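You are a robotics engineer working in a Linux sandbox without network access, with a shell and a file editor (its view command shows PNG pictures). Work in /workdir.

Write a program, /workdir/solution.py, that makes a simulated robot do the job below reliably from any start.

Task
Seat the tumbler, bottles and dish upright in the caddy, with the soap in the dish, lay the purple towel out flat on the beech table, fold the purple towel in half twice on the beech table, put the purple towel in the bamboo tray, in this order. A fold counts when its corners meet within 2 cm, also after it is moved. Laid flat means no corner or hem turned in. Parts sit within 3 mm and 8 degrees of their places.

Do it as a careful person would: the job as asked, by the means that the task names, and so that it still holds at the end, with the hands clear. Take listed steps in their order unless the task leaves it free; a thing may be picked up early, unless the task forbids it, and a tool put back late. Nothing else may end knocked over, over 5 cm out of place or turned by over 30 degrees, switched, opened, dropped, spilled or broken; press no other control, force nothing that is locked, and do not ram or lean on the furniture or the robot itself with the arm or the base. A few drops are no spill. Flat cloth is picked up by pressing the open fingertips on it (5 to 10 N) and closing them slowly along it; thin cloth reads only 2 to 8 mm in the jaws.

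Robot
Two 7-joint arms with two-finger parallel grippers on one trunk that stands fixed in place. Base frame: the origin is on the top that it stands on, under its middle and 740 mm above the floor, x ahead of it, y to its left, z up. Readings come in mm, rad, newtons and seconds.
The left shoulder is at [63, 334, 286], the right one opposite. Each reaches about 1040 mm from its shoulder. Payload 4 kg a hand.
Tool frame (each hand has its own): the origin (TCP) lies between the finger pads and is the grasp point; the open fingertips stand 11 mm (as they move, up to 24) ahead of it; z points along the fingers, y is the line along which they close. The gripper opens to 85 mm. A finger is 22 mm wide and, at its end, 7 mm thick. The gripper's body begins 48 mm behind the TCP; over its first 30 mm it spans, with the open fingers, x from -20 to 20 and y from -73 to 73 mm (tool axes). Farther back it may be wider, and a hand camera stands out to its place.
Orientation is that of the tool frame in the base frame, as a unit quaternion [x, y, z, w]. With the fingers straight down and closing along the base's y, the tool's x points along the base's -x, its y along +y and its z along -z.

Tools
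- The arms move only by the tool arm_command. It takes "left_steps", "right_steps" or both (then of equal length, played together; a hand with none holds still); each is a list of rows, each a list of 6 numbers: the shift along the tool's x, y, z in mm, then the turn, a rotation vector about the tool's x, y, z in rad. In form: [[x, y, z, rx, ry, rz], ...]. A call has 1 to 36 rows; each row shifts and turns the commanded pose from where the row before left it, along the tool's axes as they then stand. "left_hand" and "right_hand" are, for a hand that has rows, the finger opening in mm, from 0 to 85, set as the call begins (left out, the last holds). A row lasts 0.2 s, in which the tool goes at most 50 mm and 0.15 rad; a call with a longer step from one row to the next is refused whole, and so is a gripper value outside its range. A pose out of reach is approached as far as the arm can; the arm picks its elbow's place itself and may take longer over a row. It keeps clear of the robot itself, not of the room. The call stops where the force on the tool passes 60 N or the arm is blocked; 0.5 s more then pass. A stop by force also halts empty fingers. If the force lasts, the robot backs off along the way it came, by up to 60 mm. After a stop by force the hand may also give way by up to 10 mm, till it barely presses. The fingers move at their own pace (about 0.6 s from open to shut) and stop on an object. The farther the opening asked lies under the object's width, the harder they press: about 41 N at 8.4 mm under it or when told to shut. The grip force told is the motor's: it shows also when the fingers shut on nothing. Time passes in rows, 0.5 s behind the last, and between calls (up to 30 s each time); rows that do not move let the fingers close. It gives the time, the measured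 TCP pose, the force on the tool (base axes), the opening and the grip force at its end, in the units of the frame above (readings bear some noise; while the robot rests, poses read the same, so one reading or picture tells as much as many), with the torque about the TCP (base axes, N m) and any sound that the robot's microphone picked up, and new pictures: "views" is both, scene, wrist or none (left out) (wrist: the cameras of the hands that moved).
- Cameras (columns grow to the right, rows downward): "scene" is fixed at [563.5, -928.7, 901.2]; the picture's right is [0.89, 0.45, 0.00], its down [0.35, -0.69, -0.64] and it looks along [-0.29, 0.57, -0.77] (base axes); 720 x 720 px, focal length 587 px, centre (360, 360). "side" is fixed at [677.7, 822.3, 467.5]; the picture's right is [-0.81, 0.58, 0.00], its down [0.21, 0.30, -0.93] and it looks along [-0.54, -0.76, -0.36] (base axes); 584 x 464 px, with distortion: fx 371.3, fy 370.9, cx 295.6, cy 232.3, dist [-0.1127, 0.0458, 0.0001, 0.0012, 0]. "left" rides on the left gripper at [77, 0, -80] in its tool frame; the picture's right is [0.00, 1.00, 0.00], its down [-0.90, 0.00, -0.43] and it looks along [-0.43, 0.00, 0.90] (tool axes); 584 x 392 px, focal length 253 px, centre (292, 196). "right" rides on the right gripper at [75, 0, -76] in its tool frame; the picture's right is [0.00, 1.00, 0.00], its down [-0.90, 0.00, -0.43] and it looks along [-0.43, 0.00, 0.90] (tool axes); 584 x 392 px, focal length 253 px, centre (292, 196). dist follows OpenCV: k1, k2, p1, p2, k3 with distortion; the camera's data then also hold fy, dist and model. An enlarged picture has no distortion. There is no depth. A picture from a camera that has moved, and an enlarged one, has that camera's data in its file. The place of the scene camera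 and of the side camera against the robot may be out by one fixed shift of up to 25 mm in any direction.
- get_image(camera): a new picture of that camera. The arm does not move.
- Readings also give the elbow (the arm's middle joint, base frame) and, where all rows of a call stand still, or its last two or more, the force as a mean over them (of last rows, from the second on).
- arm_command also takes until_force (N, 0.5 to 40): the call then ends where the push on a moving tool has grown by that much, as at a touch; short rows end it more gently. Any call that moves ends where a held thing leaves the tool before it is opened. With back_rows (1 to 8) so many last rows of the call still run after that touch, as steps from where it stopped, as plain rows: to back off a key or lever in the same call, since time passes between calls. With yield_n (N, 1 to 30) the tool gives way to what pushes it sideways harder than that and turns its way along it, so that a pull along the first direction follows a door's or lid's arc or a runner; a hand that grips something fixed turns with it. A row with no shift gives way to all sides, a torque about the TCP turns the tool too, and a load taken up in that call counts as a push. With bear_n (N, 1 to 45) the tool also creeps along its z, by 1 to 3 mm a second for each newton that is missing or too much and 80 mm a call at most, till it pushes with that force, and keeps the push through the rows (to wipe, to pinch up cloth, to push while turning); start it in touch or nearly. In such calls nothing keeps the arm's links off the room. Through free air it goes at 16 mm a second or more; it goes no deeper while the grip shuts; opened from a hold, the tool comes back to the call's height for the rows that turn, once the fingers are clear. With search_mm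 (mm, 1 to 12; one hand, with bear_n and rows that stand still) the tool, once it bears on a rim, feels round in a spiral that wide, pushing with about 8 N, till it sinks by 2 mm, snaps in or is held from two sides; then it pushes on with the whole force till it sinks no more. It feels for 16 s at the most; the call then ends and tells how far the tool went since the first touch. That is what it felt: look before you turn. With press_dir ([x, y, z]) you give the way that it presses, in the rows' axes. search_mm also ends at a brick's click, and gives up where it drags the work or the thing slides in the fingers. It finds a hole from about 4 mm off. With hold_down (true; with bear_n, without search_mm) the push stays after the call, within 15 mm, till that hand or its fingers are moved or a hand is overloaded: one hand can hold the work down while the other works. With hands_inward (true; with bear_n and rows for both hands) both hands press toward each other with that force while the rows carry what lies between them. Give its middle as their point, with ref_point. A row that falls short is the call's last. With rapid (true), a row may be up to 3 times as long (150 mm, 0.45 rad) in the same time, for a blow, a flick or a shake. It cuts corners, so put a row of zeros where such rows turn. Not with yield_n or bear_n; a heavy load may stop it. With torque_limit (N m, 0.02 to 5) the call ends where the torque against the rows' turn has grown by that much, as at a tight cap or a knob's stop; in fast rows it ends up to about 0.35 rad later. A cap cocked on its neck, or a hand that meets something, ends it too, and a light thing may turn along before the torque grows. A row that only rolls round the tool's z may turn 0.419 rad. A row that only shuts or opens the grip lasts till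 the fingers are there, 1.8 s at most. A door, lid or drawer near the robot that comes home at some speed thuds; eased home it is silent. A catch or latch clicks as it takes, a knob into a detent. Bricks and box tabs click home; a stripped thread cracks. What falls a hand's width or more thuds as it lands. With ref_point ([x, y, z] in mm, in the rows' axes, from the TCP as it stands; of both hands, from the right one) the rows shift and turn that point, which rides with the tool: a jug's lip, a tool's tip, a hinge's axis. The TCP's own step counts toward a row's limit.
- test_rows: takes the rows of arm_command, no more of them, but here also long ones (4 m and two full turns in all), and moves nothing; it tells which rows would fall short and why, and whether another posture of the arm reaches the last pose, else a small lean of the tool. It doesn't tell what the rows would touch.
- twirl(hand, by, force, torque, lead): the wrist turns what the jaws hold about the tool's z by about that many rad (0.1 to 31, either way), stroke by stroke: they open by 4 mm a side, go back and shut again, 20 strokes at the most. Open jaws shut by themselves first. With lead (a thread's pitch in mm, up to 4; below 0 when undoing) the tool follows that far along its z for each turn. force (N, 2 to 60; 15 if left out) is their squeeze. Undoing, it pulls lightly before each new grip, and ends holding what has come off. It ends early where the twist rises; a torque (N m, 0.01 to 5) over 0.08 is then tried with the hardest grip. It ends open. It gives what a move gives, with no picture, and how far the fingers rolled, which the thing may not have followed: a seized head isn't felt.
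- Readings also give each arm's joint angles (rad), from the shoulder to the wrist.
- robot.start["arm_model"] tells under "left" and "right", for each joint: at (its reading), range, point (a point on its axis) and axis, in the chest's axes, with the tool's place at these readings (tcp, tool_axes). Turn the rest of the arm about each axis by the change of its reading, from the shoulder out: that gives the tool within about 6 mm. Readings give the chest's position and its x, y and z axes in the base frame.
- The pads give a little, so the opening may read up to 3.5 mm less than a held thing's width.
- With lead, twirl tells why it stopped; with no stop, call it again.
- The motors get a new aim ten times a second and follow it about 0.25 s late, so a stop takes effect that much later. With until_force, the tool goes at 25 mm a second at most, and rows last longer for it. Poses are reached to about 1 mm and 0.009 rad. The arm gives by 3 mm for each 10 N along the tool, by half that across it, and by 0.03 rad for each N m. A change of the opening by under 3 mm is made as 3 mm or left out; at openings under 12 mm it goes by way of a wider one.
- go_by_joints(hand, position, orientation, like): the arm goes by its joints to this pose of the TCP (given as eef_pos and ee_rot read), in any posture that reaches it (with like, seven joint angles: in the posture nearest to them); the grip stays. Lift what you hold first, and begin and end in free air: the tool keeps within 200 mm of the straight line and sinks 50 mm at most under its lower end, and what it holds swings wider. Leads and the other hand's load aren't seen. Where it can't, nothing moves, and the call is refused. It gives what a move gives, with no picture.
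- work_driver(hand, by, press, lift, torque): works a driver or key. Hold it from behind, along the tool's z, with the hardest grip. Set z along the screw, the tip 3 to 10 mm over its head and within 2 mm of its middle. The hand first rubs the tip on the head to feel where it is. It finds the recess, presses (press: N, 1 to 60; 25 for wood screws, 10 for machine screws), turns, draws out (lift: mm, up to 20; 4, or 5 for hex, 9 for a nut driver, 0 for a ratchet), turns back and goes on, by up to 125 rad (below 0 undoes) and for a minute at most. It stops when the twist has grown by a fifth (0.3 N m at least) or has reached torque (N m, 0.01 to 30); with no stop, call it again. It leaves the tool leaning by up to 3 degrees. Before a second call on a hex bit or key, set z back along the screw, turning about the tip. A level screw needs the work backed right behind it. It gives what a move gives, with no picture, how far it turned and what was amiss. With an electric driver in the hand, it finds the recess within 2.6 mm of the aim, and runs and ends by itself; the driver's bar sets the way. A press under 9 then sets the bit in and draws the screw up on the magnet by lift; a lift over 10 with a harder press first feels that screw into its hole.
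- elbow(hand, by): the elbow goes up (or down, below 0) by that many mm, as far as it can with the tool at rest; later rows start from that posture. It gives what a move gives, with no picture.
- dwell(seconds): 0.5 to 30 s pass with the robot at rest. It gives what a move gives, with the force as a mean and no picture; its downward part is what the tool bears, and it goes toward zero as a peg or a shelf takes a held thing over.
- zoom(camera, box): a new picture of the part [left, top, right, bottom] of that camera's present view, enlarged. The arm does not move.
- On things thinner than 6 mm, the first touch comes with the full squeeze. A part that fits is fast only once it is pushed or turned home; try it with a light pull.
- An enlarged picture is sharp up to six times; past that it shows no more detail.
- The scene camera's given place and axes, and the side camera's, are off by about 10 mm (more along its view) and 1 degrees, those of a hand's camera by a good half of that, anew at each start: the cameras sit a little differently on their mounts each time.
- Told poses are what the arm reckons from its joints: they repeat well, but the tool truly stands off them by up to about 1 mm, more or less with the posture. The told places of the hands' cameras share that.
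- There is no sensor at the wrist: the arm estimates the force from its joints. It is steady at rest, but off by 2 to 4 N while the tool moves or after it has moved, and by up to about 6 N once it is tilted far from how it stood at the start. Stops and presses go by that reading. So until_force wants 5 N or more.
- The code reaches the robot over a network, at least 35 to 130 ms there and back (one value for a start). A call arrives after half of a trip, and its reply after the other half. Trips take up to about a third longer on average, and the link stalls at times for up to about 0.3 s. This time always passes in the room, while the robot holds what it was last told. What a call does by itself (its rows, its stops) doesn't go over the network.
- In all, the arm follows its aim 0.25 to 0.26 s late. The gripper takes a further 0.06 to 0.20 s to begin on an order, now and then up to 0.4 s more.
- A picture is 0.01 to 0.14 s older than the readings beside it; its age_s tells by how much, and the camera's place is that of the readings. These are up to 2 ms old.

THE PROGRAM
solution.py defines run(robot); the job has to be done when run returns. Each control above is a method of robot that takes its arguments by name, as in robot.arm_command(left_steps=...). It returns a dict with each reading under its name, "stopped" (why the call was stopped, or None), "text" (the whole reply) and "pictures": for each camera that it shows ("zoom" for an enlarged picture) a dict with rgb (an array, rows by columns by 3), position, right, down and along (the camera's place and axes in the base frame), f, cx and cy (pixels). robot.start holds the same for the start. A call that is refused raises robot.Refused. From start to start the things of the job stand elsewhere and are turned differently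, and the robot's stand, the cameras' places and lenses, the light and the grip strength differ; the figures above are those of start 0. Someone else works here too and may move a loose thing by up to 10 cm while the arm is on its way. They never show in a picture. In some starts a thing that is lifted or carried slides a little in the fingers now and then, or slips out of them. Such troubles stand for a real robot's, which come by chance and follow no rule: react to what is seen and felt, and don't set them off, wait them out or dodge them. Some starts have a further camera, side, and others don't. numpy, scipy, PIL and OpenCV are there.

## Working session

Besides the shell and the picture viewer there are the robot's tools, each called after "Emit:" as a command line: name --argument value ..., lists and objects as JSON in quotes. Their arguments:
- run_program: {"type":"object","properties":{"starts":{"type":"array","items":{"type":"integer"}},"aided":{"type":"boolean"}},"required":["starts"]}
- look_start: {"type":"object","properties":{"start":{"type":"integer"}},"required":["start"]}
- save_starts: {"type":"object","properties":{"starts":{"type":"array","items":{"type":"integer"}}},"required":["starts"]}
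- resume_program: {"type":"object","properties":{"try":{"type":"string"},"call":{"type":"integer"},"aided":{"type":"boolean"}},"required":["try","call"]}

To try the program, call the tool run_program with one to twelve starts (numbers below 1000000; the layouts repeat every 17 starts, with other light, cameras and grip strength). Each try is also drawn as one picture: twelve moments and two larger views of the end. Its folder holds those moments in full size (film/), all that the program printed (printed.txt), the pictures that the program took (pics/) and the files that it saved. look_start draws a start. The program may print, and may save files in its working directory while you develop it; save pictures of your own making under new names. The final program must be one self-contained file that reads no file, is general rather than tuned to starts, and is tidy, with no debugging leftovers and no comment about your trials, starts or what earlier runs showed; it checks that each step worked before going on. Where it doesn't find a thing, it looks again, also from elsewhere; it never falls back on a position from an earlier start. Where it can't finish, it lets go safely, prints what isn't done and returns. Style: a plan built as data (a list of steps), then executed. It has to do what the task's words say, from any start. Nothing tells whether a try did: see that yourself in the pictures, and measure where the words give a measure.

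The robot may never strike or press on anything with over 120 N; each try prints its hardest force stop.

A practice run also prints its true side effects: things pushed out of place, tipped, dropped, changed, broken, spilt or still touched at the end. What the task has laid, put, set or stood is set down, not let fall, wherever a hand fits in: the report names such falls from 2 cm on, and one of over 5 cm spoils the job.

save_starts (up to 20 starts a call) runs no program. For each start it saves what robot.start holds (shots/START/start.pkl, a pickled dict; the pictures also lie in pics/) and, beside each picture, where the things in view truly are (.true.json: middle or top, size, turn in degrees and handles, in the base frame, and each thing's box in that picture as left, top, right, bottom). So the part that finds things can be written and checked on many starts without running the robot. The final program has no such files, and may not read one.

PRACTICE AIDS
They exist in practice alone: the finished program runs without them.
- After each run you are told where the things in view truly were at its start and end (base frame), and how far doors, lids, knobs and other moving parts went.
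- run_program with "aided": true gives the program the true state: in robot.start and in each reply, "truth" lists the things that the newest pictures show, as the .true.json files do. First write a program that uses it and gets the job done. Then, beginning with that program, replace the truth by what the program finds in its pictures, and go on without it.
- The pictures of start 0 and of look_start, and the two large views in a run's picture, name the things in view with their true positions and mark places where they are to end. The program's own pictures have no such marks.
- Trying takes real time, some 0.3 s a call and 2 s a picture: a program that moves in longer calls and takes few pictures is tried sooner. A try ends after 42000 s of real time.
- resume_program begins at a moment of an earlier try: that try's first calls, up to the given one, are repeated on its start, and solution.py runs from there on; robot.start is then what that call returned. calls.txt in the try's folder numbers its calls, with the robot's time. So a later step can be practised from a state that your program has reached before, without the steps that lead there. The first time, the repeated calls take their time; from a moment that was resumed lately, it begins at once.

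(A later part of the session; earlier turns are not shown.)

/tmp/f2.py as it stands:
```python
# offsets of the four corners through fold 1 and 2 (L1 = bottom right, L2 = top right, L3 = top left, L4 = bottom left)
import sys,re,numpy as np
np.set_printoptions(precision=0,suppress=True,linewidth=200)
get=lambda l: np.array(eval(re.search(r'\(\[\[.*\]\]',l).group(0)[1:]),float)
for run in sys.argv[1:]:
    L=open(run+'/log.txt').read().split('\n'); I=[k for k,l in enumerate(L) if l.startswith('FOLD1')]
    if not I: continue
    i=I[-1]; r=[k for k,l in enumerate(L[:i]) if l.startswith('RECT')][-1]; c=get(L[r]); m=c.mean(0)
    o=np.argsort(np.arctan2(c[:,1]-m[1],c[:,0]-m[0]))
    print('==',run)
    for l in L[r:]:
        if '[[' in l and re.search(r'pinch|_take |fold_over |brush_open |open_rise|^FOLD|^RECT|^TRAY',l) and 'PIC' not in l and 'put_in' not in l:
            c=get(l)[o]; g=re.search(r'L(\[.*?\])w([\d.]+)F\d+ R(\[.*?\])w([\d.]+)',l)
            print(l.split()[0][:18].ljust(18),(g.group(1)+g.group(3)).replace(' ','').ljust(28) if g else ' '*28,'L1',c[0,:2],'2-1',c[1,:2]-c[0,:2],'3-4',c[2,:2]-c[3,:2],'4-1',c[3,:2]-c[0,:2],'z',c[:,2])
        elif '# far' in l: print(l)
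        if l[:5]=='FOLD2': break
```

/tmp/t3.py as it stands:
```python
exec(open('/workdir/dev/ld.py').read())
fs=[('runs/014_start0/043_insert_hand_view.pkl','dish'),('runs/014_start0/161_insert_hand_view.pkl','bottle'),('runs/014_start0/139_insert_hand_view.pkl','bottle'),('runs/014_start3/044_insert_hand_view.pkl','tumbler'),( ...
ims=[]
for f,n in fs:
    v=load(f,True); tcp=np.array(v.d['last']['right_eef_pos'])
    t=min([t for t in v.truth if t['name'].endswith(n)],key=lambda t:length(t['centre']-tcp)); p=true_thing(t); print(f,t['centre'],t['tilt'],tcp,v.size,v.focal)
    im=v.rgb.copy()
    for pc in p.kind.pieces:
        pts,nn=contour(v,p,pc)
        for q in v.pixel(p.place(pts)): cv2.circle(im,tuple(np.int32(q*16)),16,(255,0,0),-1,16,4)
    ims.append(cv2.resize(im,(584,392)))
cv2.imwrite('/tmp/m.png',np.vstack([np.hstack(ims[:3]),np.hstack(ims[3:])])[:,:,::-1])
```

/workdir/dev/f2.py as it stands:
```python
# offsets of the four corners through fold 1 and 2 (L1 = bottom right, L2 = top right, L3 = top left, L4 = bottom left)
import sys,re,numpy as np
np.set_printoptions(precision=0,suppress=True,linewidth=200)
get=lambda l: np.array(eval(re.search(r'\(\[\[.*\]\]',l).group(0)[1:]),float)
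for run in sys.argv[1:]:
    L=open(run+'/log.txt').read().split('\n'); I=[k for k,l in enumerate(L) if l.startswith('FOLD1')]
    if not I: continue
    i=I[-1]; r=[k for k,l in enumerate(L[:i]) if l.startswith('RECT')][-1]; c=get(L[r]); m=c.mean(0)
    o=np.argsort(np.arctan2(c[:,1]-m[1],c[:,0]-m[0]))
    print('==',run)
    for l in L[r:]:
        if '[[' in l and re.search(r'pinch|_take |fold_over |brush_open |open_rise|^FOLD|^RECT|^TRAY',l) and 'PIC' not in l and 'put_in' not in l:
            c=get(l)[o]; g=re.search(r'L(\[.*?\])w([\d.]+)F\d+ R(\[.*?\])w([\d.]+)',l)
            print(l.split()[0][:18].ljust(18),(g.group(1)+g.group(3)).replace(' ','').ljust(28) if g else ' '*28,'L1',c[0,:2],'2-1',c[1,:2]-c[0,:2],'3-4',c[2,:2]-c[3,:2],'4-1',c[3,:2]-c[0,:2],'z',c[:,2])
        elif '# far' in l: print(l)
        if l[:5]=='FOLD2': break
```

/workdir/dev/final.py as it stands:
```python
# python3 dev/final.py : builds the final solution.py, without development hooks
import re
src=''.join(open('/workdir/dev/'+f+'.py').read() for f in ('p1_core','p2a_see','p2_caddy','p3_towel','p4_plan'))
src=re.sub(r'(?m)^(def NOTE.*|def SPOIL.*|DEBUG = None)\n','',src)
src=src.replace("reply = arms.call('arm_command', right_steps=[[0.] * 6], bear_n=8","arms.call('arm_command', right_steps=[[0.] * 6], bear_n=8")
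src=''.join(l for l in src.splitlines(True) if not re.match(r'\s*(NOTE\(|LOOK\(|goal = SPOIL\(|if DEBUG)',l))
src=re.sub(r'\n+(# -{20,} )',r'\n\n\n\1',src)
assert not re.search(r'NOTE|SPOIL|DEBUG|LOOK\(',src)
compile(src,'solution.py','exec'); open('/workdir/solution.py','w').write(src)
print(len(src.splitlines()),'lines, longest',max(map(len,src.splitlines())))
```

Emit:
run_program --starts '[17,18,19,20,21,22]' --aided true

```text
start 17: the program ran to its end; ended at 570 s after 295 calls; force stops 0; side effects: none; picture: runs/022_start17/film.png
truly, at the start (base frame, mm): bamboo caddy middle [273.0, -367.0, 22.0], turned -72.0 degrees; teal tumbler middle [206.0, -563.0, 50.0], turned -65.0 degrees; travel bottle middle [280.0, -485.0, 47.0], turned 92.0 degrees; travel bottle middle [292.0, -544.0, 47.0], turned 147.0 degrees; travel bottle middle [409.0, -617.0, 15.0], turned -173.0 degrees; china soap dish middle [474.0, -509.0, 15.0], turned 9.0 degrees; pink guest soap middle [357.0, -483.0, 20.0], turned 92.0 degrees; purple towel middle [302.0, -131.0, 22.0], its own corners [[408.0, -120.0, 3.0], [247.0, -200.0, 3.0], [180.0, -143.0, 14.0], [431.0, -62.0, 5.0]], 25% lying open; beech table top [180.0, -105.0, 0.0], turned 90.0 degrees; towel tray top [390.0, 270.0, 6.0], turned 80.0 degrees; grey parts board middle [331.0, -464.0, 3.0], turned 92.0 degrees
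truly, at the end (base frame, mm): bamboo caddy middle [274.0, -367.0, 22.0], turned -72.0 degrees; teal tumbler middle [374.0, -336.0, 62.0], turned 1.0 degrees; travel bottle middle [313.0, -338.0, 59.0], turned 159.0 degrees; travel bottle middle [245.0, -360.0, 59.0], turned 175.0 degrees; travel bottle middle [288.0, -379.0, 59.0], turned 59.0 degrees; china soap dish middle [184.0, -396.0, 27.0], turned 108.0 degrees; pink guest soap middle [183.0, -397.0, 37.0], turned 108.0 degrees; purple towel middle [384.0, 261.0, 22.0], its own corners [[257.0, 222.0, 15.0], [257.0, 226.0, 9.0], [259.0, 236.0, 29.0], [256.0, 221.0, 24.0]], 23% lying open; beech table top [180.0, -105.0, 0.0], turned 90.0 degrees; towel tray top [390.0, 270.0, 6.0], turned 80.0 degrees; bamboo tray middle [390.0, 270.0, 18.0], turned 80.0 degrees; grey parts board middle [331.0, -464.0, 3.0], turned 92.0 degrees
truly, parts that move: boot dryer key slides from 0 (shut) to 4 (open) mm: -0 at the start, -0 to -0 on the way, -0 at the end
caddy done at 245
drape draw_back FOLD1 True [8, 15, 300]; FOLD2 True [9, 17, 15]; TRAY True [4, 15, 14]; The job is done.
t 570

start 18: the program ran to its end; ended at 412 s after 257 calls; force stops 0; side effects: none; picture: runs/022_start18/film.png
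truly, at the start (base frame, mm): bamboo caddy middle [273.0, -390.0, 22.0], turned -100.0 degrees; teal tumbler middle [225.0, -599.0, 47.0], turned 7.0 degrees; travel bottle middle [302.0, -490.0, 47.0], turned 90.0 degrees; travel bottle middle [388.0, -548.0, 47.0], turned 101.0 degrees; travel bottle middle [498.0, -631.0, 15.0], turned -6.0 degrees; china soap dish middle [471.0, -516.0, 15.0], turned 90.0 degrees; pink guest soap middle [379.0, -491.0, 20.0], turned 90.0 degrees; purple towel middle [302.0, -131.0, 22.0], its own corners [[408.0, -120.0, 3.0], [247.0, -200.0, 3.0], [180.0, -142.0, 14.0], [431.0, -62.0, 5.0]], 25% lying open; beech table top [180.0, -105.0, 0.0], turned 90.0 degrees; towel tray top [395.0, 253.0, 6.0], turned 91.0 degrees; grey parts board middle [354.0, -470.0, 3.0], turned 90.0 degrees; bamboo tray middle [395.0, 253.0, 18.0], turned 91.0 degrees
truly, at the end (base frame, mm): bamboo caddy middle [275.0, -397.0, 22.0], turned -101.0 degrees; teal tumbler middle [378.0, -418.0, 62.0], turned 61.0 degrees; travel bottle middle [323.0, -391.0, 59.0], turned 111.0 degrees; travel bottle middle [253.0, -377.0, 59.0], turned 124.0 degrees; travel bottle middle [498.0, -631.0, 15.0], turned -6.0 degrees; china soap dish middle [182.0, -380.0, 27.0], turned 79.0 degrees; pink guest soap middle [378.0, -491.0, 20.0], turned 90.0 degrees; purple towel middle [302.0, -131.0, 22.0], its own corners [[408.0, -120.0, 3.0], [247.0, -200.0, 3.0], [180.0, -142.0, 14.0], [431.0, -62.0, 5.0]], 25% lying open; beech table top [180.0, -105.0, 0.0], turned 90.0 degrees; towel tray top [395.0, 253.0, 6.0], turned 91.0 degrees; grey parts board middle [354.0, -470.0, 3.0], turned 90.0 degrees; bamboo tray middle [395.0, 253.0, 18.0], turned 91.0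 degrees
Step "seat part 5 of 6 in the caddy": the hand finds no way to move the soap
Step "seat part 5 of 6 in the caddy": the hand finds no way to move the soap
Step "seat part 5 of 6 in the caddy": the hand finds no way to move the soap
Step "seat part 5 of 6 in the caddy": the hand finds no way to move the soap
Step "seat part 5 of 6 in the caddy": the hand finds no way to move the soap
Step "seat part 5 of 6 in the caddy": the hand finds no way to move the soap
Not done: seat part 5 of 6 in the caddy; seat part 6 of 6 in the caddy; find the tray; lay the towel out flat; fold the towel in half; fold the towel in half again; put the towel in the tray; free the view of the caddy; see that the parts still sit in the caddy; take the hands clear.
t 412

start 19: the program ran to its end; ended at 570 s after 290 calls; force stops 0; side effects: none; picture: runs/022_start19/film.png
truly, at the start (base frame, mm): bamboo caddy middle [384.0, -378.0, 22.0], turned 85.0 degrees; teal tumbler middle [220.0, -476.0, 50.0], turned 62.0 degrees; travel bottle middle [325.0, -457.0, 47.0], turned 85.0 degrees; travel bottle middle [421.0, -540.0, 47.0], turned -1.0 degrees; travel bottle middle [367.0, -536.0, 47.0], turned -9.0 degrees; china soap dish middle [525.0, -496.0, 15.0], turned 113.0 degrees; pink guest soap middle [402.0, -464.0, 20.0], turned 85.0 degrees; purple towel middle [302.0, -131.0, 22.0], its own corners [[408.0, -120.0, 3.0], [247.0, -200.0, 3.0], [180.0, -143.0, 14.0], [431.0, -62.0, 5.0]], 25% lying open; beech table top [180.0, -105.0, 0.0], turned 90.0 degrees; towel tray top [380.0, 256.0, 6.0], turned 88.0 degrees; bamboo tray middle [380.0, 256.0, 18.0], turned 88.0 degrees; boot dryer key middle [-136.0, -840.0, 190.0], slid to -0.0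 (shut 0.0, open 4.0); grey parts board middle [378.0, -442.0, 3.0], turned 85.0 degrees
truly, at the end (base frame, mm): bamboo caddy middle [384.0, -379.0, 22.0], turned 85.0 degrees; teal tumbler middle [280.0, -369.0, 62.0], turned 101.0 degrees; travel bottle middle [375.0, -362.0, 59.0], turned 113.0 degrees; travel bottle middle [337.0, -391.0, 59.0], turned 41.0 degrees; travel bottle middle [409.0, -398.0, 59.0], turned -2.0 degrees; china soap dish middle [477.0, -388.0, 27.0], turned 85.0 degrees; pink guest soap middle [478.0, -387.0, 37.0], turned 85.0 degrees; purple towel middle [378.0, 251.0, 19.0], its own corners [[257.0, 187.0, 14.0], [255.0, 189.0, 9.0], [266.0, 204.0, 34.0], [256.0, 185.0, 22.0]], 25% lying open; beech table top [180.0, -105.0, 0.0], turned 90.0 degrees; towel tray top [380.0, 256.0, 6.0], turned 88.0 degrees; bamboo tray middle [380.0, 256.0, 18.0], turned 88.0 degrees; grey parts board middle [379.0, -442.0, 3.0], turned 85.0 degrees
truly, parts that move: boot dryer key slides from 0 (shut) to 4 (open) mm: -0 at the start, -0 to -0 on the way, -0 at the end
caddy done at 243
drape draw_back FOLD1 False [11, 29, 300]; FOLD2 False [9, 23, 19]; TRAY False [3, 21, 19]; The job is done.
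t 570

start 20: the program ran to its end; ended at 575 s after 297 calls; force stops 0; side effects: none; picture: runs/022_start20/film.png
truly, at the start (base frame, mm): bamboo caddy middle [319.0, -377.0, 22.0], turned 66.0 degrees; teal tumbler middle [243.0, -520.0, 50.0], turned 90.0 degrees; travel bottle middle [244.0, -629.0, 15.0], turned 175.0 degrees; travel bottle middle [322.0, -598.0, 41.0], turned 22.0 degrees; travel bottle middle [313.0, -526.0, 47.0], turned -18.0 degrees; china soap dish middle [413.0, -574.0, 15.0], turned 148.0 degrees; pink guest soap middle [529.0, -596.0, 16.0], turned -77.0 degrees; purple towel middle [302.0, -131.0, 22.0], its own corners [[408.0, -120.0, 3.0], [247.0, -200.0, 3.0], [180.0, -143.0, 14.0], [431.0, -62.0, 5.0]], 25% lying open; towel tray top [399.0, 254.0, 6.0], turned 91.0 degrees; boot dryer key middle [-136.0, -840.0, 190.0], slid to -0.0 (shut 0.0, open 4.0); grey parts board middle [368.0, -474.0, 3.0], turned 90.0 degrees
truly, at the end (base frame, mm): bamboo caddy middle [319.0, -376.0, 22.0], turned 66.0 degrees; teal tumbler middle [224.0, -334.0, 62.0], turned 146.0 degrees; travel bottle middle [316.0, -357.0, 59.0], turned 89.0 degrees; travel bottle middle [270.0, -373.0, 59.0], turned 61.0 degrees; travel bottle middle [336.0, -401.0, 59.0], turned -17.0 degrees; china soap dish middle [407.0, -414.0, 27.0], turned -113.0 degrees; pink guest soap middle [408.0, -414.0, 37.0], turned -114.0 degrees; purple towel middle [396.0, 249.0, 22.0], its own corners [[282.0, 189.0, 18.0], [276.0, 193.0, 9.0], [269.0, 208.0, 31.0], [269.0, 190.0, 22.0]], 22% lying open; beech table top [180.0, -105.0, 0.0], turned 90.0 degrees; towel tray top [399.0, 254.0, 6.0], turned 91.0 degrees; bamboo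 tray middle [399.0, 254.0, 18.0], turned 91.0 degrees; grey parts board middle [367.0, -474.0, 3.0], turned 90.0 degrees
truly, parts that move: boot dryer key slides from 0 (shut) to 4 (open) mm: -0 at the start, -0 to -0 on the way, -0 at the end
caddy done at 266
drape draw_back FOLD1 True [7, 11, 301]; FOLD2 True [9, 17, 18]; TRAY False [7, 18, 23]; The job is done.
t 574

start 21: the program ran to its end; ended at 592 s after 335 calls; force stops 0; side effects: none; picture: runs/022_start21/film.png
truly, at the start (base frame, mm): bamboo caddy middle [351.0, -464.0, 22.0], turned 88.0 degrees; teal tumbler middle [221.0, -568.0, 50.0], turned 88.0 degrees; travel bottle middle [398.0, -678.0, 41.0], turned -75.0 degrees; travel bottle middle [373.0, -626.0, 47.0], turned 178.0 degrees; travel bottle middle [350.0, -544.0, 47.0], turned 53.0 degrees; china soap dish middle [510.0, -590.0, 14.0], turned 12.0 degrees; pink guest soap middle [87.0, -694.0, 14.0], turned -4.0 degrees; purple towel middle [302.0, -231.0, 22.0], its own corners [[408.0, -220.0, 3.0], [247.0, -300.0, 3.0], [180.0, -242.0, 14.0], [431.0, -162.0, 5.0]], 25% lying open; towel tray top [400.0, 165.0, 6.0], turned 92.0 degrees; grey parts board middle [348.0, -528.0, 3.0], turned 88.0 degrees; bamboo tray middle [400.0, 165.0, 18.0], turned 92.0 degrees
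truly, at the end (base frame, mm): bamboo caddy middle [351.0, -464.0, 22.0], turned 88.0 degrees; teal tumbler middle [247.0, -460.0, 62.0], turned 112.0 degrees; travel bottle middle [304.0, -478.0, 59.0], turned -22.0 degrees; travel bottle middle [376.0, -481.0, 59.0], turned -159.0 degrees; travel bottle middle [342.0, -448.0, 59.0], turned 68.0 degrees; china soap dish middle [446.0, -467.0, 27.0], turned 88.0 degrees; pink guest soap middle [447.0, -468.0, 37.0], turned 87.0 degrees; purple towel middle [309.0, -109.0, 6.0], its own corners [[565.0, 6.0, 3.0], [97.0, 12.0, 3.0], [57.0, -210.0, 29.0], [520.0, -90.0, 8.0]], 76% lying open; beech table top [180.0, -205.0, 0.0], turned 90.0 degrees; towel tray top [400.0, 165.0, 6.0], turned 92.0 degrees; bamboo tray middle [400.0, 165.0, 18.0], turned 92.0 degrees
truly, parts that move: boot dryer key slides from 0 (shut) to 4 (open) mm: -0 at the start, -0 to -0 on the way, -0 at the end
caddy done at 227
Step "lay the towel out flat": no corner lies next to the held one
out of time

start 22: the program ran to its end; ended at 852 s after 431 calls; force stops 0; side effects: none; picture: runs/022_start22/film.png
truly, at the start (base frame, mm): bamboo caddy middle [277.0, -403.0, 22.0], turned 101.0 degrees; teal tumbler middle [189.0, -601.0, 48.0], turned -87.0 degrees; travel bottle middle [277.0, -512.0, 47.0], turned 110.0 degrees; travel bottle middle [311.0, -570.0, 47.0], turned 101.0 degrees; travel bottle middle [498.0, -469.0, 47.0], turned -6.0 degrees; china soap dish middle [471.0, -573.0, 14.0], turned -66.0 degrees; pink guest soap middle [374.0, -494.0, 20.0], turned 101.0 degrees; purple towel middle [302.0, -131.0, 22.0], its own corners [[408.0, -120.0, 3.0], [247.0, -200.0, 3.0],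 [180.0, -143.0, 14.0], [431.0, -62.0, 5.0]], 25% lying open; beech table top [180.0, -105.0, 0.0], turned 90.0 degrees; towel tray top [402.0, 273.0, 6.0], turned 94.0 degrees; boot dryer key middle [-136.0, -840.0, 190.0], slid to -0.0 (shut 0.0, open 4.0); bamboo tray middle [402.0, 273.0, 18.0], turned 94.0 degrees; grey parts board middle [345.0, -480.0, 3.0], turned 101.0 degrees
truly, at the end (base frame, mm): bamboo caddy middle [277.0, -403.0, 22.0], turned 101.0 degrees; teal tumbler middle [174.0, -422.0, 62.0], turned -27.0 degrees; travel bottle middle [264.0, -388.0, 59.0], turned 136.0 degrees; travel bottle middle [235.0, -427.0, 59.0], turned 178.0 degrees; travel bottle middle [306.0, -414.0, 59.0], turned -9.0 degrees; china soap dish middle [371.0, -385.0, 27.0], turned -79.0 degrees; pink guest soap middle [372.0, -384.0, 37.0], turned 101.0 degrees; purple towel middle [384.0, -115.0, 12.0], its own corners [[264.0, -181.0, 9.0], [273.0, -189.0, 3.0], [261.0, -161.0, 28.0], [260.0, -187.0, 14.0]], 27% lying open; beech table top [180.0, -105.0, 0.0], turned 90.0 degrees; towel tray top [408.0, 271.0, 6.0], turned 94.0 degrees; bamboo tray middle [408.0, 271.0, 18.0], turned 94.0 degrees; grey parts board middle [346.0, -480.0, 3.0], turned 101.0 degrees
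truly, parts that move: boot dryer key slides from 0 (shut) to 4 (open) mm: -0 at the start, -0 to -0 on the way, -0 at the end
caddy done at 245
Step "lay the towel out flat": stopped in row 7 (left hand): the held thing left the tool; the commanded pose is now the measured one
Step "lay the towel out flat": the way is not clear
drape draw_back FOLD1 True [14, 6, 287]; FOLD2 False [12, 26, 30]; FOLD1 False [12, 26, 30]; out of time
```

```bash
cd /workdir
cd runs; python3 /tmp/f2.py 022_start17 022_start19 022_start20 022_start22 | sed 's/\. / /g; s/\.\]/]/g; s/  */ /g' | grep -v "brush_open_ris"
```

```text
== 022_start17
RECT L1 [ 65 -210] 2-1 [495 -4] 3-4 [494 -5] 4-1 [ 3 295] z [4 3 9 8]
224_take_pinch [540,66,27][538,-195,26] L1 [ 65 -210] 2-1 [495 -4] 3-4 [494 -5] 4-1 [ 3 295] z [4 3 9 8]
225_take_pinch [540,66,20][538,-195,23] L1 [ 65 -210] 2-1 [495 -4] 3-4 [493 -5] 4-1 [ 3 295] z [4 3 9 8]
226_take_pinch [540,65,27][540,-195,28] L1 [ 90 -215] 2-1 [454 2] 3-4 [448 -8] 4-1 [ 4 296] z [ 4 5 20 8]
227_fold_over_take [547,75,207][546,-188,206] L1 [ 286 -203] 2-1 [262 -4] 3-4 [254 -9] 4-1 [ 8 296] z [ 4 183 201 8]
 # far [ 280.3 -199.6] [288.2 95.1] shifts [-7.1 -9.8 0 ] [-10.9 -4.1 0 ]
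230_fold_lengthwis [342,73,47][346,-194,47] L1 [ 282 -200] 2-1 [ 66 -11] 3-4 [ 49 -12] 4-1 [ 12 293] z [ 4 25 40 8]
231_fold_over_brus [342,73,46][346,-194,46] L1 [ 282 -200] 2-1 [ 70 -12] 3-4 [ 21 -17] 4-1 [ 12 293] z [ 4 19 43 8]
232_fold_over_brus [375,73,81][379,-195,82] L1 [ 282 -200] 2-1 [ 70 -12] 3-4 [ 13 -17] 4-1 [ 12 293] z [ 4 19 41 8]
234_fold_over_brus [374,73,81][379,-195,82] L1 [ 282 -201] 2-1 [-5 -6] 3-4 [ -9 -12] 4-1 [ 12 294] z [ 4 13 7 4]
235_fold_over_brus [257,74,43][262,-192,42] L1 [ 282 -201] 2-1 [-5 -6] 3-4 [ -9 -12] 4-1 [ 12 294] z [ 4 13 7 4]
FOLD1 L1 [ 282 -201] 2-1 [-5 -6] 3-4 [ -9 -12] 4-1 [ 12 294] z [ 4 13 7 4]
245_take_pinch [303,69,31][505,62,32] L1 [ 282 -201] 2-1 [-5 -6] 3-4 [ -9 -12] 4-1 [ 12 294] z [ 4 13 7 4]
246_take_pinch [304,68,23][506,60,23] L1 [ 282 -201] 2-1 [-5 -6] 3-4 [ -9 -12] 4-1 [ 12 294] z [ 4 13 7 4]
247_take_pinch [305,65,29][509,60,30] L1 [ 283 -173] 2-1 [-4 -8] 3-4 [-6 3] 4-1 [ 18 238] z [ 3 8 52 6]
248_fold_over_take [295,-18,115][496,-20,112] L1 [ 283 -174] 2-1 [-3 -7] 3-4 [-5 -2] 4-1 [ 8 159] z [ 3 10 140 92]
 # far [ 522.6 -183.2] [ 284.2 -186.7] shifts [-4.2 -3.9 0 ] [ 3.5 -6.5 0 ]
251_fold_across_fo [296,-109,57][491,-106,57] L1 [ 283 -175] 2-1 [-3 -8] 3-4 [-7 -1] 4-1 [10 68] z [ 3 10 81 34]
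252_fold_over_brus [296,-109,57][491,-106,57] L1 [ 283 -175] 2-1 [-3 -8] 3-4 [ -3 -25] 4-1 [ 0 71] z [ 3 10 41 34]
253_fold_over_brus [298,-76,93][492,-73,96] L1 [ 283 -175] 2-1 [-4 -8] 3-4 [ 0 -86] 4-1 [ 0 71] z [ 3 9 19 34]
255_fold_over_brus [298,-76,92][492,-74,96] L1 [ 283 -175] 2-1 [-4 -8] 3-4 [ 0 -86] 4-1 [ 0 71] z [ 3 9 19 34]
256_fold_over_brus [293,-194,53][489,-191,57] L1 [ 283 -175] 2-1 [-4 -8] 3-4 [ 0 -17] 4-1 [0 2] z [ 3 9 19 23]
FOLD2 L1 [ 283 -175] 2-1 [-4 -8] 3-4 [ 0 -17] 4-1 [0 2] z [ 3 9 19 23]
== 022_start19
RECT L1 [ 64 -208] 2-1 [495 -1] 3-4 [495 -4] 4-1 [ 0 298] z [ 3 9 10 3]
215_take_pinch [540,71,26][539,-194,26] L1 [ 64 -208] 2-1 [495 -1] 3-4 [495 -4] 4-1 [ 0 298] z [ 3 9 10 3]
216_take_pinch [541,71,21][539,-194,21] L1 [ 64 -208] 2-1 [495 -1] 3-4 [495 -4] 4-1 [ 0 298] z [ 3 10 11 3]
217_take_pinch [541,69,27][539,-194,27] L1 [ 94 -209] 2-1 [446 4] 3-4 [447 -22] 4-1 [ -1 297] z [ 3 20 34 3]
218_take_pinch L1 [ 94 -209] 2-1 [446 4] 3-4 [472 -17] 4-1 [ -1 297] z [ 3 20 29 3]
219_take_pinch L1 [ 94 -209] 2-1 [446 4] 3-4 [473 -17] 4-1 [ -1 297] z [ 3 20 28 3]
220_take_pinch L1 [ 95 -200] 2-1 [445 -5] 3-4 [430 -24] 4-1 [ 14 296] z [ 3 20 26 3]
221_fold_over_take [544,76,204][544,-187,205] L1 [ 289 -185] 2-1 [256 -13] 3-4 [237 -35] 4-1 [ 19 297] z [ 3 198 203 3]
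 # far [ 285 -183.5] [308.6 109.3] shifts [-2 2.7 0 ] [8.1 7.1 0 ]
225_fold_lengthwis [361,84,45][350,-182,46] L1 [ 289 -185] 2-1 [62 -8] 3-4 [ 54 -27] 4-1 [ 18 297] z [ 3 39 45 3]
226_fold_over_brus [361,84,45][351,-182,46] L1 [ 289 -185] 2-1 [ 73 -13] 3-4 [ 79 -26] 4-1 [ 18 297] z [ 3 32 39 3]
227_fold_over_brus [394,84,82][383,-182,82] L1 [ 289 -185] 2-1 [ 73 -13] 3-4 [ 85 -20] 4-1 [ 18 297] z [ 3 32 18 3]
229_fold_over_brus [394,84,82][384,-182,82] L1 [ 289 -185] 2-1 [ 73 -13] 3-4 [ 85 -20] 4-1 [ 18 297] z [ 3 32 18 3]
230_fold_over_brus [277,86,42][267,-181,42] L1 [ 291 -192] 2-1 [ 5 -10] 3-4 [ 4 -31] 4-1 [-21 289] z [ 3 6 33 3]
FOLD1 L1 [ 291 -192] 2-1 [ 5 -10] 3-4 [-20 -21] 4-1 [-21 289] z [ 3 6 13 3]
240_take_pinch [272,70,30][476,89,31] L1 [ 291 -192] 2-1 [ 5 -10] 3-4 [-20 -21] 4-1 [-21 289] z [ 3 6 13 3]
241_take_pinch [273,70,25][476,88,23] L1 [ 291 -192] 2-1 [ 5 -10] 3-4 [-20 -21] 4-1 [-21 289] z [ 3 6 13 3]
242_take_pinch [274,70,31][477,90,31] L1 [ 295 -175] 2-1 [ 6 -8] 3-4 [-17 0] 4-1 [-20 246] z [ 3 5 43 7]
243_fold_over_take [283,-18,116][483,5,112] L1 [ 295 -175] 2-1 [ 6 -8] 3-4 [-16 -4] 4-1 [-11 160] z [ 3 5 129 92]
 # far [ 543.8 -143.4] [ 307 -188.1] shifts [-0.4 0.4 0 ] [ 6.4 -11.3 0 ]
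246_fold_across_fo [302,-111,58][495,-74,57] L1 [ 295 -175] 2-1 [ 6 -7] 3-4 [-16 -4] 4-1 [ 8 67] z [ 3 5 70 33]
247_fold_over_brus [302,-110,57][495,-74,57] L1 [ 295 -175] 2-1 [ 6 -8] 3-4 [-13 -17] 4-1 [ 3 74] z [ 3 5 54 27]
248_fold_over_brus [298,-77,93][490,-42,97] L1 [ 295 -175] 2-1 [ 6 -8] 3-4 [-13 -17] 4-1 [ 3 74] z [ 3 5 54 27]
250_fold_over_brus [298,-77,92][490,-42,97] L1 [ 295 -175] 2-1 [ 6 -8] 3-4 [-13 -17] 4-1 [ 3 74] z [ 3 5 54 27]
251_fold_over_brus [314,-194,52][507,-157,57] L1 [ 292 -172] 2-1 [ 5 -8] 3-4 [-16 -17] 4-1 [16 8] z [ 3 6 15 27]
FOLD2 L1 [ 292 -172] 2-1 [ 5 -8] 3-4 [-15 -17] 4-1 [15 8] z [ 3 6 15 27]
== 022_start20
RECT L1 [ 65 -207] 2-1 [493 2] 3-4 [496 -1] 4-1 [ 0 296] z [3 3 6 5]
227_take_pinch [540,73,26][539,-191,27] L1 [ 65 -207] 2-1 [493 2] 3-4 [496 -1] 4-1 [ 0 296] z [3 3 6 5]
228_take_pinch [540,73,21][539,-191,21] L1 [ 65 -207] 2-1 [493 2] 3-4 [496 -1] 4-1 [ 0 296] z [3 4 6 5]
229_take_pinch [540,71,27][540,-190,26] L1 [ 93 -209] 2-1 [449 5] 3-4 [448 -7] 4-1 [ -1 297] z [ 3 16 18 5]
230_fold_over_take [546,79,206][545,-186,206] L1 [ 293 -204] 2-1 [254 4] 3-4 [257 -3] 4-1 [ -3 296] z [ 3 195 197 5]
 # far [ 286.5 -203.6] [286 91.6] shifts [ -0.7 -12.2 0 ] [-12.8 -6.1 0 ]
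233_fold_lengthwis [340,69,47][351,-197,46] L1 [ 293 -204] 2-1 [61 -7] 3-4 [ 51 -13] 4-1 [ -3 296] z [ 3 36 38 5]
234_fold_over_brus [340,71,47][351,-197,46] L1 [ 293 -204] 2-1 [38 7] 3-4 [ 27 -19] 4-1 [ -3 296] z [ 3 49 45 5]
235_fold_over_brus [373,72,81][384,-198,82] L1 [ 293 -204] 2-1 [ 5 -5] 3-4 [-5 -8] 4-1 [ -3 296] z [ 3 13 10 3]
237_fold_over_brus [373,71,81][384,-198,82] L1 [ 293 -204] 2-1 [ 5 -5] 3-4 [-5 -8] 4-1 [ -3 296] z [ 3 13 10 3]
238_fold_over_brus [255,70,41][267,-196,42] L1 [ 293 -204] 2-1 [ 5 -5] 3-4 [-6 -9] 4-1 [ -3 296] z [ 3 13 10 3]
FOLD1 L1 [ 293 -204] 2-1 [ 5 -5] 3-4 [-6 -9] 4-1 [ -3 296] z [ 3 13 10 3]
248_take_pinch [300,63,32][507,65,31] L1 [ 293 -204] 2-1 [ 5 -5] 3-4 [-6 -9] 4-1 [ -3 296] z [ 3 13 10 3]
249_take_pinch [300,63,23][507,64,22] L1 [ 293 -204] 2-1 [ 5 -5] 3-4 [-6 -9] 4-1 [ -3 296] z [ 3 13 10 3]
250_take_pinch [302,60,28][510,64,28] L1 [ 295 -176] 2-1 [ 6 -6] 3-4 [-6 2] 4-1 [ 0 236] z [ 3 13 16 7]
251_fold_over_take [301,-21,114][500,-16,111] L1 [ 295 -176] 2-1 [ 6 -6] 3-4 [-6 0] 4-1 [ -1 157] z [ 3 13 102 93]
 # far [ 540.8 -175.6] [ 294.8 -186.6] shifts [ 1.6 -1.3 0 ] [-0.1 -3.9 0 ]
254_fold_across_fo [304,-110,56][504,-100,57] L1 [ 295 -176] 2-1 [ 6 -6] 3-4 [-6 1] 4-1 [ 1 68] z [ 3 13 45 36]
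255_fold_over_brus [303,-109,56][504,-101,57] L1 [ 295 -176] 2-1 [ 6 -6] 3-4 [ -3 -18] 4-1 [-6 73] z [ 3 13 42 29]
256_fold_over_brus [303,-77,93][504,-68,97] L1 [ 295 -176] 2-1 [ 6 -7] 3-4 [ -1 -82] 4-1 [-6 72] z [ 3 10 15 29]
258_fold_over_brus [303,-77,93][504,-68,97] L1 [ 295 -176] 2-1 [ 6 -7] 3-4 [ -1 -81] 4-1 [-6 71] z [ 3 10 15 30]
259_fold_over_brus [305,-195,53][506,-186,56] L1 [ 295 -176] 2-1 [ 6 -7] 3-4 [ -2 -17] 4-1 [-5 7] z [ 3 10 16 24]
FOLD2 L1 [ 295 -176] 2-1 [ 6 -7] 3-4 [ -2 -17] 4-1 [-5 7] z [ 3 10 16 24]
== 022_start22
RECT L1 [ 61 -209] 2-1 [495 1] 3-4 [495 4] 4-1 [ 2 294] z [3 9 3 6]
387_take_pinch [540,73,26][539,-194,25] L1 [ 61 -209] 2-1 [495 1] 3-4 [495 4] 4-1 [ 2 294] z [3 9 3 6]
388_take_pinch [540,73,20][539,-194,21] L1 [ 61 -209] 2-1 [495 1] 3-4 [494 3] 4-1 [ 2 294] z [ 3 10 5 6]
389_take_pinch [540,70,26][540,-194,27] L1 [ 84 -200] 2-1 [457 -2] 3-4 [442 -14] 4-1 [ 14 294] z [ 3 35 17 6]
390_take_pinch L1 [ 85 -200] 2-1 [479 15] 3-4 [442 -14] 4-1 [ 13 294] z [ 3 26 17 6]
391_take_pinch L1 [ 85 -200] 2-1 [479 15] 3-4 [442 -14] 4-1 [ 13 294] z [ 3 24 17 6]
392_take_pinch L1 [ 115 -216] 2-1 [423 33] 3-4 [437 0] 4-1 [-12 296] z [ 3 33 17 6]
393_fold_over_take [545,77,205][546,-186,205] L1 [ 311 -227] 2-1 [235 52] 3-4 [256 19] 4-1 [-22 295] z [ 3 212 196 6]
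 # far [ 309.1 -222.8] [280.6 69.5] shifts [ 20.3 -25.1 0 ] [-15.7 -23.7 0 ]
397_fold_lengthwis [336,53,45][373,-211,46] L1 [ 311 -227] 2-1 [63 27] 3-4 [48 -6] 4-1 [-22 295] z [ 3 53 35 6]
398_fold_over_brus [336,53,46][374,-210,46] L1 [ 311 -227] 2-1 [89 27] 3-4 [46 -3] 4-1 [-22 295] z [ 3 38 40 7]
399_fold_over_brus [370,53,82][407,-210,83] L1 [ 311 -227] 2-1 [96 19] 3-4 [46 -3] 4-1 [-22 295] z [ 3 20 40 7]
401_fold_over_brus [370,53,82][407,-210,83] L1 [ 311 -227] 2-1 [96 19] 3-4 [46 -3] 4-1 [-22 295] z [ 3 20 40 7]
402_fold_over_brus [252,53,42][289,-210,41] L1 [ 278 -211] 2-1 [23 9] 3-4 [-2 -6] 4-1 [ 13 287] z [ 3 18 11 4]
FOLD1 L1 [ 278 -211] 2-1 [-10 10] 3-4 [-2 -6] 4-1 [ 13 287] z [ 3 17 11 4]
412_take_pinch [312,49,31][507,50,32] L1 [ 278 -211] 2-1 [-10 10] 3-4 [-2 -6] 4-1 [ 13 287] z [ 3 17 11 4]
413_take_pinch [311,48,24][507,49,24] L1 [ 278 -211] 2-1 [-10 10] 3-4 [-3 -6] 4-1 [ 14 287] z [ 3 17 12 4]
414_take_pinch [314,44,28][510,48,32] L1 [ 282 -194] 2-1 [-8 7] 3-4 [0 1] 4-1 [ 12 238] z [ 3 15 19 6]
415_fold_over_take [301,-21,111][494,-40,109] L1 [ 273 -183] 2-1 [-8 9] 3-4 [ 0 -1] 4-1 [ 8 166] z [ 3 15 102 89]
 # far [ 510.2 -198.3] [ 266.4 -179 ] shifts [-8.5 1.6 0 ] [-14.8 -0.2 0 ]
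418_fold_across_fo [282,-103,56][480,-120,57] L1 [ 273 -189] 2-1 [-8 8] 3-4 [0 0] 4-1 [-11 90] z [ 3 15 48 34]
419_fold_over_brus [282,-102,56][480,-119,57] L1 [ 273 -189] 2-1 [-8 8] 3-4 [-1 -6] 4-1 [-8 98] z [ 3 15 41 26]
420_fold_over_brus [284,-70,94][483,-86,97] L1 [ 273 -189] 2-1 [-8 8] 3-4 [-1 -6] 4-1 [-8 98] z [ 3 15 41 26]
422_fold_over_brus [284,-70,94][483,-86,97] L1 [ 273 -189] 2-1 [-8 8] 3-4 [-1 -6] 4-1 [-8 98] z [ 3 15 41 26]
423_fold_over_brus [275,-188,53][474,-204,57] L1 [ 273 -189] 2-1 [-9 8] 3-4 [ -1 -26] 4-1 [-12 28] z [ 3 9 14 28]
FOLD2 L1 [ 273 -189] 2-1 [-9 8] 3-4 [ -1 -26] 4-1 [-12 28] z [ 3 9 14 28]
```

```bash
cd /workdir/runs; grep -h "# corner\|# spread\|^FOLD\|^TRAY\|# in tray\|# oblong" 022_start{17,19,20,22}/log.txt | cut -c1-140; python3 /tmp/pi2.py 022_start17 022_start19 022_start20 | cut -c1-130
```

```text
   # oblong [499.5 295.1 482.  286.2] [-28.9] 5.71 [6.9 8.8 4.5 1.1]
   # oblong [498.5 296.5 499.8 294.8] [5.6] 3.17 [2.7 5.  1.9 3.5]
   # oblong [238.4 297.7 248.1 304.4] [-9.1] 6.40 [0.8 1.9 4.2 7.8]
   # spread [-1.8  3.2] [[-4.0, 5.0], [-3.5, 4.5]]
   # corner 0 [ 279.7 -209.9] 2.86
   # spread [10.2 -2. ] [[0.0, 7.5], [1.0, 6.5], [12.0, -2.0]]
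   # corner 3 [286.1  94.5] 15.31
FOLD1 True ([[277, -207, 13], [282, -201, 4], [294, 93, 4], [285, 81, 7]], 0.51) [8, 15, 300]
   # oblong [245.3 155.4 245.7 161.6] [-3.1] 5.06 [4.1 2.4 7.  3.7]
   # spread [ 5.7 16.3] [[0.0, 6.0], [3.5, -1.0], [4.0, -1.5]]
   # corner 0 [ 278.5 -187.4] 17.84
FOLD2 True ([[279, -183, 9], [283, -175, 3], [283, -173, 23], [283, -190, 19]], 0.27) [9, 17, 15]
   # spread [8.1 3.7] [[-0.5, -5.0], [0.5, -6.0]]
   # corner 1 [ 519.9 -181.2] 12.33
   # in tray [386.8 258.2] [ 1.  -0.2] [252.7 142.4] 32991.56
   # spread [ 1.6 20.5] [[2.0, 5.0], [3.0, 4.5]]
   # corner 0 [253.3 216.8] 16.06
TRAY True ([[257, 222, 15], [257, 226, 9], [259, 236, 29], [256, 221, 24]], 0.23) [4, 15, 14]
   # spread [28.5  1.6] [[4.5, -9.5], [5.5, -10.0]]
   # corner 1 [483.3 170.1] 26.46
   # oblong [490.6 297.6 483.6 277. ] [-21.9] 4.66 [1.9 2.5 5.6 0.2]
   # oblong [497.4 296.4 497.3 293.7] [2.7] 2.08 [2.8 0.1 1.4 3.2]
   # oblong [241.  296.6 247.8 304.1] [12.5] 14.79 [ 4.1  3.1  0.9 17.2]
   # spread [-5.3  4.6] [[-3.5, 5.5], [-2.5, 4.5]]
   # corner 0 [ 299.6 -206.6] 2.83
   # spread [19.1 -5.1] [[-1.0, 17.0], [19.0, -5.5]]
   # corner 3 [253.7  94. ] 30.10
FOLD1 False ([[296, -202, 6], [291, -192, 3], [270, 97, 3], [250, 76, 13]], 0.51) [11, 29, 300]
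   # oblong [247.7 146.9 241.9 161.3] [2.4] 2.94 [ 3.9 -0.6  4.1  4.1]
   # spread [16.2 17.5] [[0.5, 1.5], [1.0, 0.5]]
   # corner 0 [ 291.8 -181.7] 22.84
FOLD2 False ([[297, -180, 6], [292, -172, 3], [307, -164, 27], [292, -181, 15]], 0.27) [9, 23, 19]
   # spread [ 8.5 -2.5] [[5.0, -6.0], [5.5, -6.5]]
   # corner 1 [ 535.2 -169.5] 5.00
   # in tray [382.6 252.9] [ 1. -0.] [252.3 154.7] 35518.60
   # spread [12.3 22.4] [[3.0, 3.5], [4.0, 2.5]]
   # corner 0 [253.5 181.8] 21.51
TRAY False ([[257, 187, 14], [255, 189, 9], [266, 204, 34], [256, 185, 22]], 0.25) [3, 21, 19]
   # spread [22.5 -3.5] [[-0.5, -4.5], [0.0, -5.0]]
   # corner 1 [499.  177.2] 23.02
   # oblong [499.3 296.3 474.5 285.4] [-32.5] 5.99 [8.4 4.7 5.7 0.8]
   # oblong [499.6 296.1 498.1 295.3] [1.] 3.20 [3.3 5.2 2.2 2.9]
   # oblong [246.3 296.8 246.4 301.8] [-1.4] 5.38 [7.2 2.4 2.2 6.5]
   # spread [7.2 6.7] [[1.0, 9.0], [7.0, 3.5]]
   # corner 0 [ 290.9 -212.7] 8.14
   # spread [ 4.  -2.5] [[-1.5, 4.5], [6.5, -1.5], [7.5, -2.0]]
   # corner 3 [285.1  89.1] 11.10
FOLD1 True ([[298, -209, 13], [293, -204, 3], [290, 92, 3], [284, 83, 10]], 0.51) [7, 11, 301]
   # oblong [252.6 151.9 247.6 163. ] [9.8] 8.18 [ 3.5 12.4  5.3  6.5]
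   # spread [ 0.9 20.5] [[-1.5, 3.5], [-1.0, 2.5]]
   # corner 0 [ 288.8 -188.6] 18.15
FOLD2 True ([[301, -183, 10], [295, -176, 3], [290, -169, 24], [288, -186, 16]], 0.28) [9, 17, 18]
   # spread [ 9.4 13.6] [[8.0, -4.0], [8.5, -4.5]]
   # corner 1 [ 537.2 -178.1] 18.10
   # in tray [394.9 244.4] [ 1. -0.] [258.5 136.6] 32379.70
   # spread [ 3.  28.4] [[3.5, 7.0], [4.5, 6.0]]
   # corner 0 [264.9 183. ] 22.45
TRAY False ([[282, 189, 18], [276, 193, 9], [269, 208, 31], [269, 190, 22]], 0.22) [7, 18, 23]
   # spread [26.2 11.7] [[1.5, -3.5], [2.0, -4.0]]
   # corner 1 [518.6 179.5] 29.04
   # oblong [499.8 299.  481.4 285.5] [-17.1] 3.94 [4.8 2.8 4.1 5.4]
   # oblong [497.1 297.1 499.1 293.8] [1.8] 3.21 [1.9 1.7 2.5 4.7]
   # oblong [244.5 303.  240.2 286.2] [-7.1] 5.15 [3.6 2.2 5.8 2.8]
   # spread [-4.7  6.5] [[-5.0, 7.0], [-4.5, 6.5], [7.0, -2.5]]
   # corner 0 [ 272.3 -208.1] 15.31
   # spread [ 9.7 -5.6] [[2.0, -3.0], [8.0, -5.5]]
   # corner 3 [296.   77.2] 8.09
FOLD1 True ([[268, -201, 17], [278, -211, 3], [291, 76, 4], [289, 70, 11]], 0.5) [14, 6, 287]
   # oblong [255.3 153.9 251.2 153. ] [4.9] 4.93 [2.6 4.3 7.2 6.2]
   # spread [ 1.7 24.8] [[-0.5, -1.0], [0.5, -1.5]]
   # corner 0 [ 260.5 -186.1] 26.36
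FOLD2 False ([[264, -181, 9], [273, -189, 3], [261, -161, 28], [260, -187, 14]], 0.27) [12, 26, 30]
   # spread [ 8.6 10.6] [[0.5, 0.0], [1.5, -0.5]]
   # corner 1 [ 511.8 -188.9] 13.31
FOLD1 False ([[264, -181, 9], [273, -189, 3], [261, -161, 28], [260, -187, 14]], 0.27) [12, 26, 30]
== 022_start17
271_take_pinch         w 80.3 80.3 zg 41.0 behind [ 93. 101. 108.  91.] x [-32. -36. -32. -32.] z [ 3.  9. 19. 23.]
272_take_pinch         w 80.3 80.3 zg 33.0 behind [ 93. 101. 108.  91.] x [-33. -36. -33. -32.] z [ 3.  9. 19. 23.]
273_take_pinch         w 19.1 19.4 zg 34.0 behind [66. 73. 77. 58.] x [-32. -36. -33. -32.] z [ 4. 12. 23. 28.]
274_put_in_take        w 15.1 18.0 zg 122.0 behind [44. 48. 56. 46.] x [-35. -36. -36. -37.] z [33. 37. 46. 61.]
276_act_put_in         w 15.1 17.6 zg 49.0 behind [69. 74. 76. 61.] x [-37. -36. -37. -35.] z [ 9. 15. 24. 31.]
278_act_put_in         w 15.1 18.0 zg 44.0 behind [69. 74. 75. 59.] x [-37. -37. -37. -36.] z [10. 15. 25. 33.]
279_act_put_in         w 40.3 40.7 zg 40.0 behind [83. 87. 87. 71.] x [-37. -36. -37. -36.] z [10. 16. 26. 32.]
280_act_put_in         w 61.6 61.9 zg 35.0 behind [94. 98. 98. 81.] x [-36. -36. -37. -35.] z [10. 16. 26. 33.]
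281_act_put_in         w 82.4 82.4 zg 28.0 behind [103. 107. 107.  90.] x [-37. -36. -36. -36.] z [10. 16. 27. 33.]
== 022_start19
266_take_pinch         w 80.0 80.0 zg 39.0 behind [ 94. 102. 103.  86.] x [-38. -33. -38. -23.] z [ 3.  6. 15. 27.]
267_take_pinch         w 80.0 80.0 zg 30.0 behind [ 94. 102. 103.  85.] x [-38. -33. -38. -22.] z [ 3.  6. 15. 31.]
268_take_pinch         w 16.4 17.6 zg 35.0 behind [68. 75. 75. 46.] x [-40. -36. -40. -23.] z [ 3.  5. 15. 38.]
269_put_in_take        w 16.0 16.4 zg 122.0 behind [43. 45. 53. 49.] x [-41. -40. -42. -30.] z [31. 38. 43. 65.]
271_act_put_in         w 16.0 16.4 zg 52.0 behind [69. 72. 75. 54.] x [-42. -40. -42. -30.] z [ 9. 14. 22. 36.]
273_act_put_in         w 16.0 16.4 zg 51.0 behind [71. 73. 76. 54.] x [-41. -39. -41. -30.] z [ 9. 14. 22. 37.]
274_act_put_in         w 40.4 40.4 zg 42.0 behind [84. 86. 88. 63.] x [-40. -38. -40. -27.] z [ 9. 14. 22. 40.]
275_act_put_in         w 59.6 58.8 zg 37.0 behind [95. 97. 99. 74.] x [-41. -38. -40. -28.] z [ 9. 14. 22. 40.]
276_act_put_in         w 82.0 82.0 zg 29.0 behind [107. 109. 110.  85.] x [-41. -38. -39. -27.] z [ 9. 14. 22. 40.]
== 022_start20
274_take_pinch         w 80.5 80.5 zg 38.0 behind [ 91.  99. 101.  84.] x [-33. -27. -40. -38.] z [ 3. 10. 16. 24.]
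275_take_pinch         w 80.5 80.5 zg 30.0 behind [ 91.  98. 100.  82.] x [-33. -27. -40. -36.] z [ 3. 10. 17. 27.]
276_take_pinch         w 18.7 19.3 zg 36.0 behind [65. 70. 69. 47.] x [-34. -29. -43. -38.] z [ 3. 14. 18. 28.]
277_put_in_take        w 18.4 16.7 zg 119.0 behind [38. 44. 45. 38.] x [-38. -32. -44. -43.] z [37. 43. 49. 79.]
279_act_put_in         w 18.0 16.7 zg 52.0 behind [58. 63. 61. 42.] x [-41. -35. -47. -46.] z [ 9. 18. 22. 32.]
281_act_put_in         w 18.0 16.7 zg 52.0 behind [59. 64. 63. 43.] x [-41. -35. -47. -45.] z [ 9. 18. 23. 32.]
282_act_put_in         w 40.9 40.3 zg 42.0 behind [75. 79. 78. 54.] x [-39. -33. -45. -43.] z [ 9. 18. 23. 38.]
283_act_put_in         w 60.8 61.6 zg 34.0 behind [86. 91. 88. 61.] x [-38. -32. -44. -41.] z [ 9. 19. 24. 42.]
284_act_put_in         w 81.5 82.8 zg 27.0 behind [94. 98. 96. 69.] x [-37. -31. -44. -41.] z [ 9. 20. 24. 42.]
```

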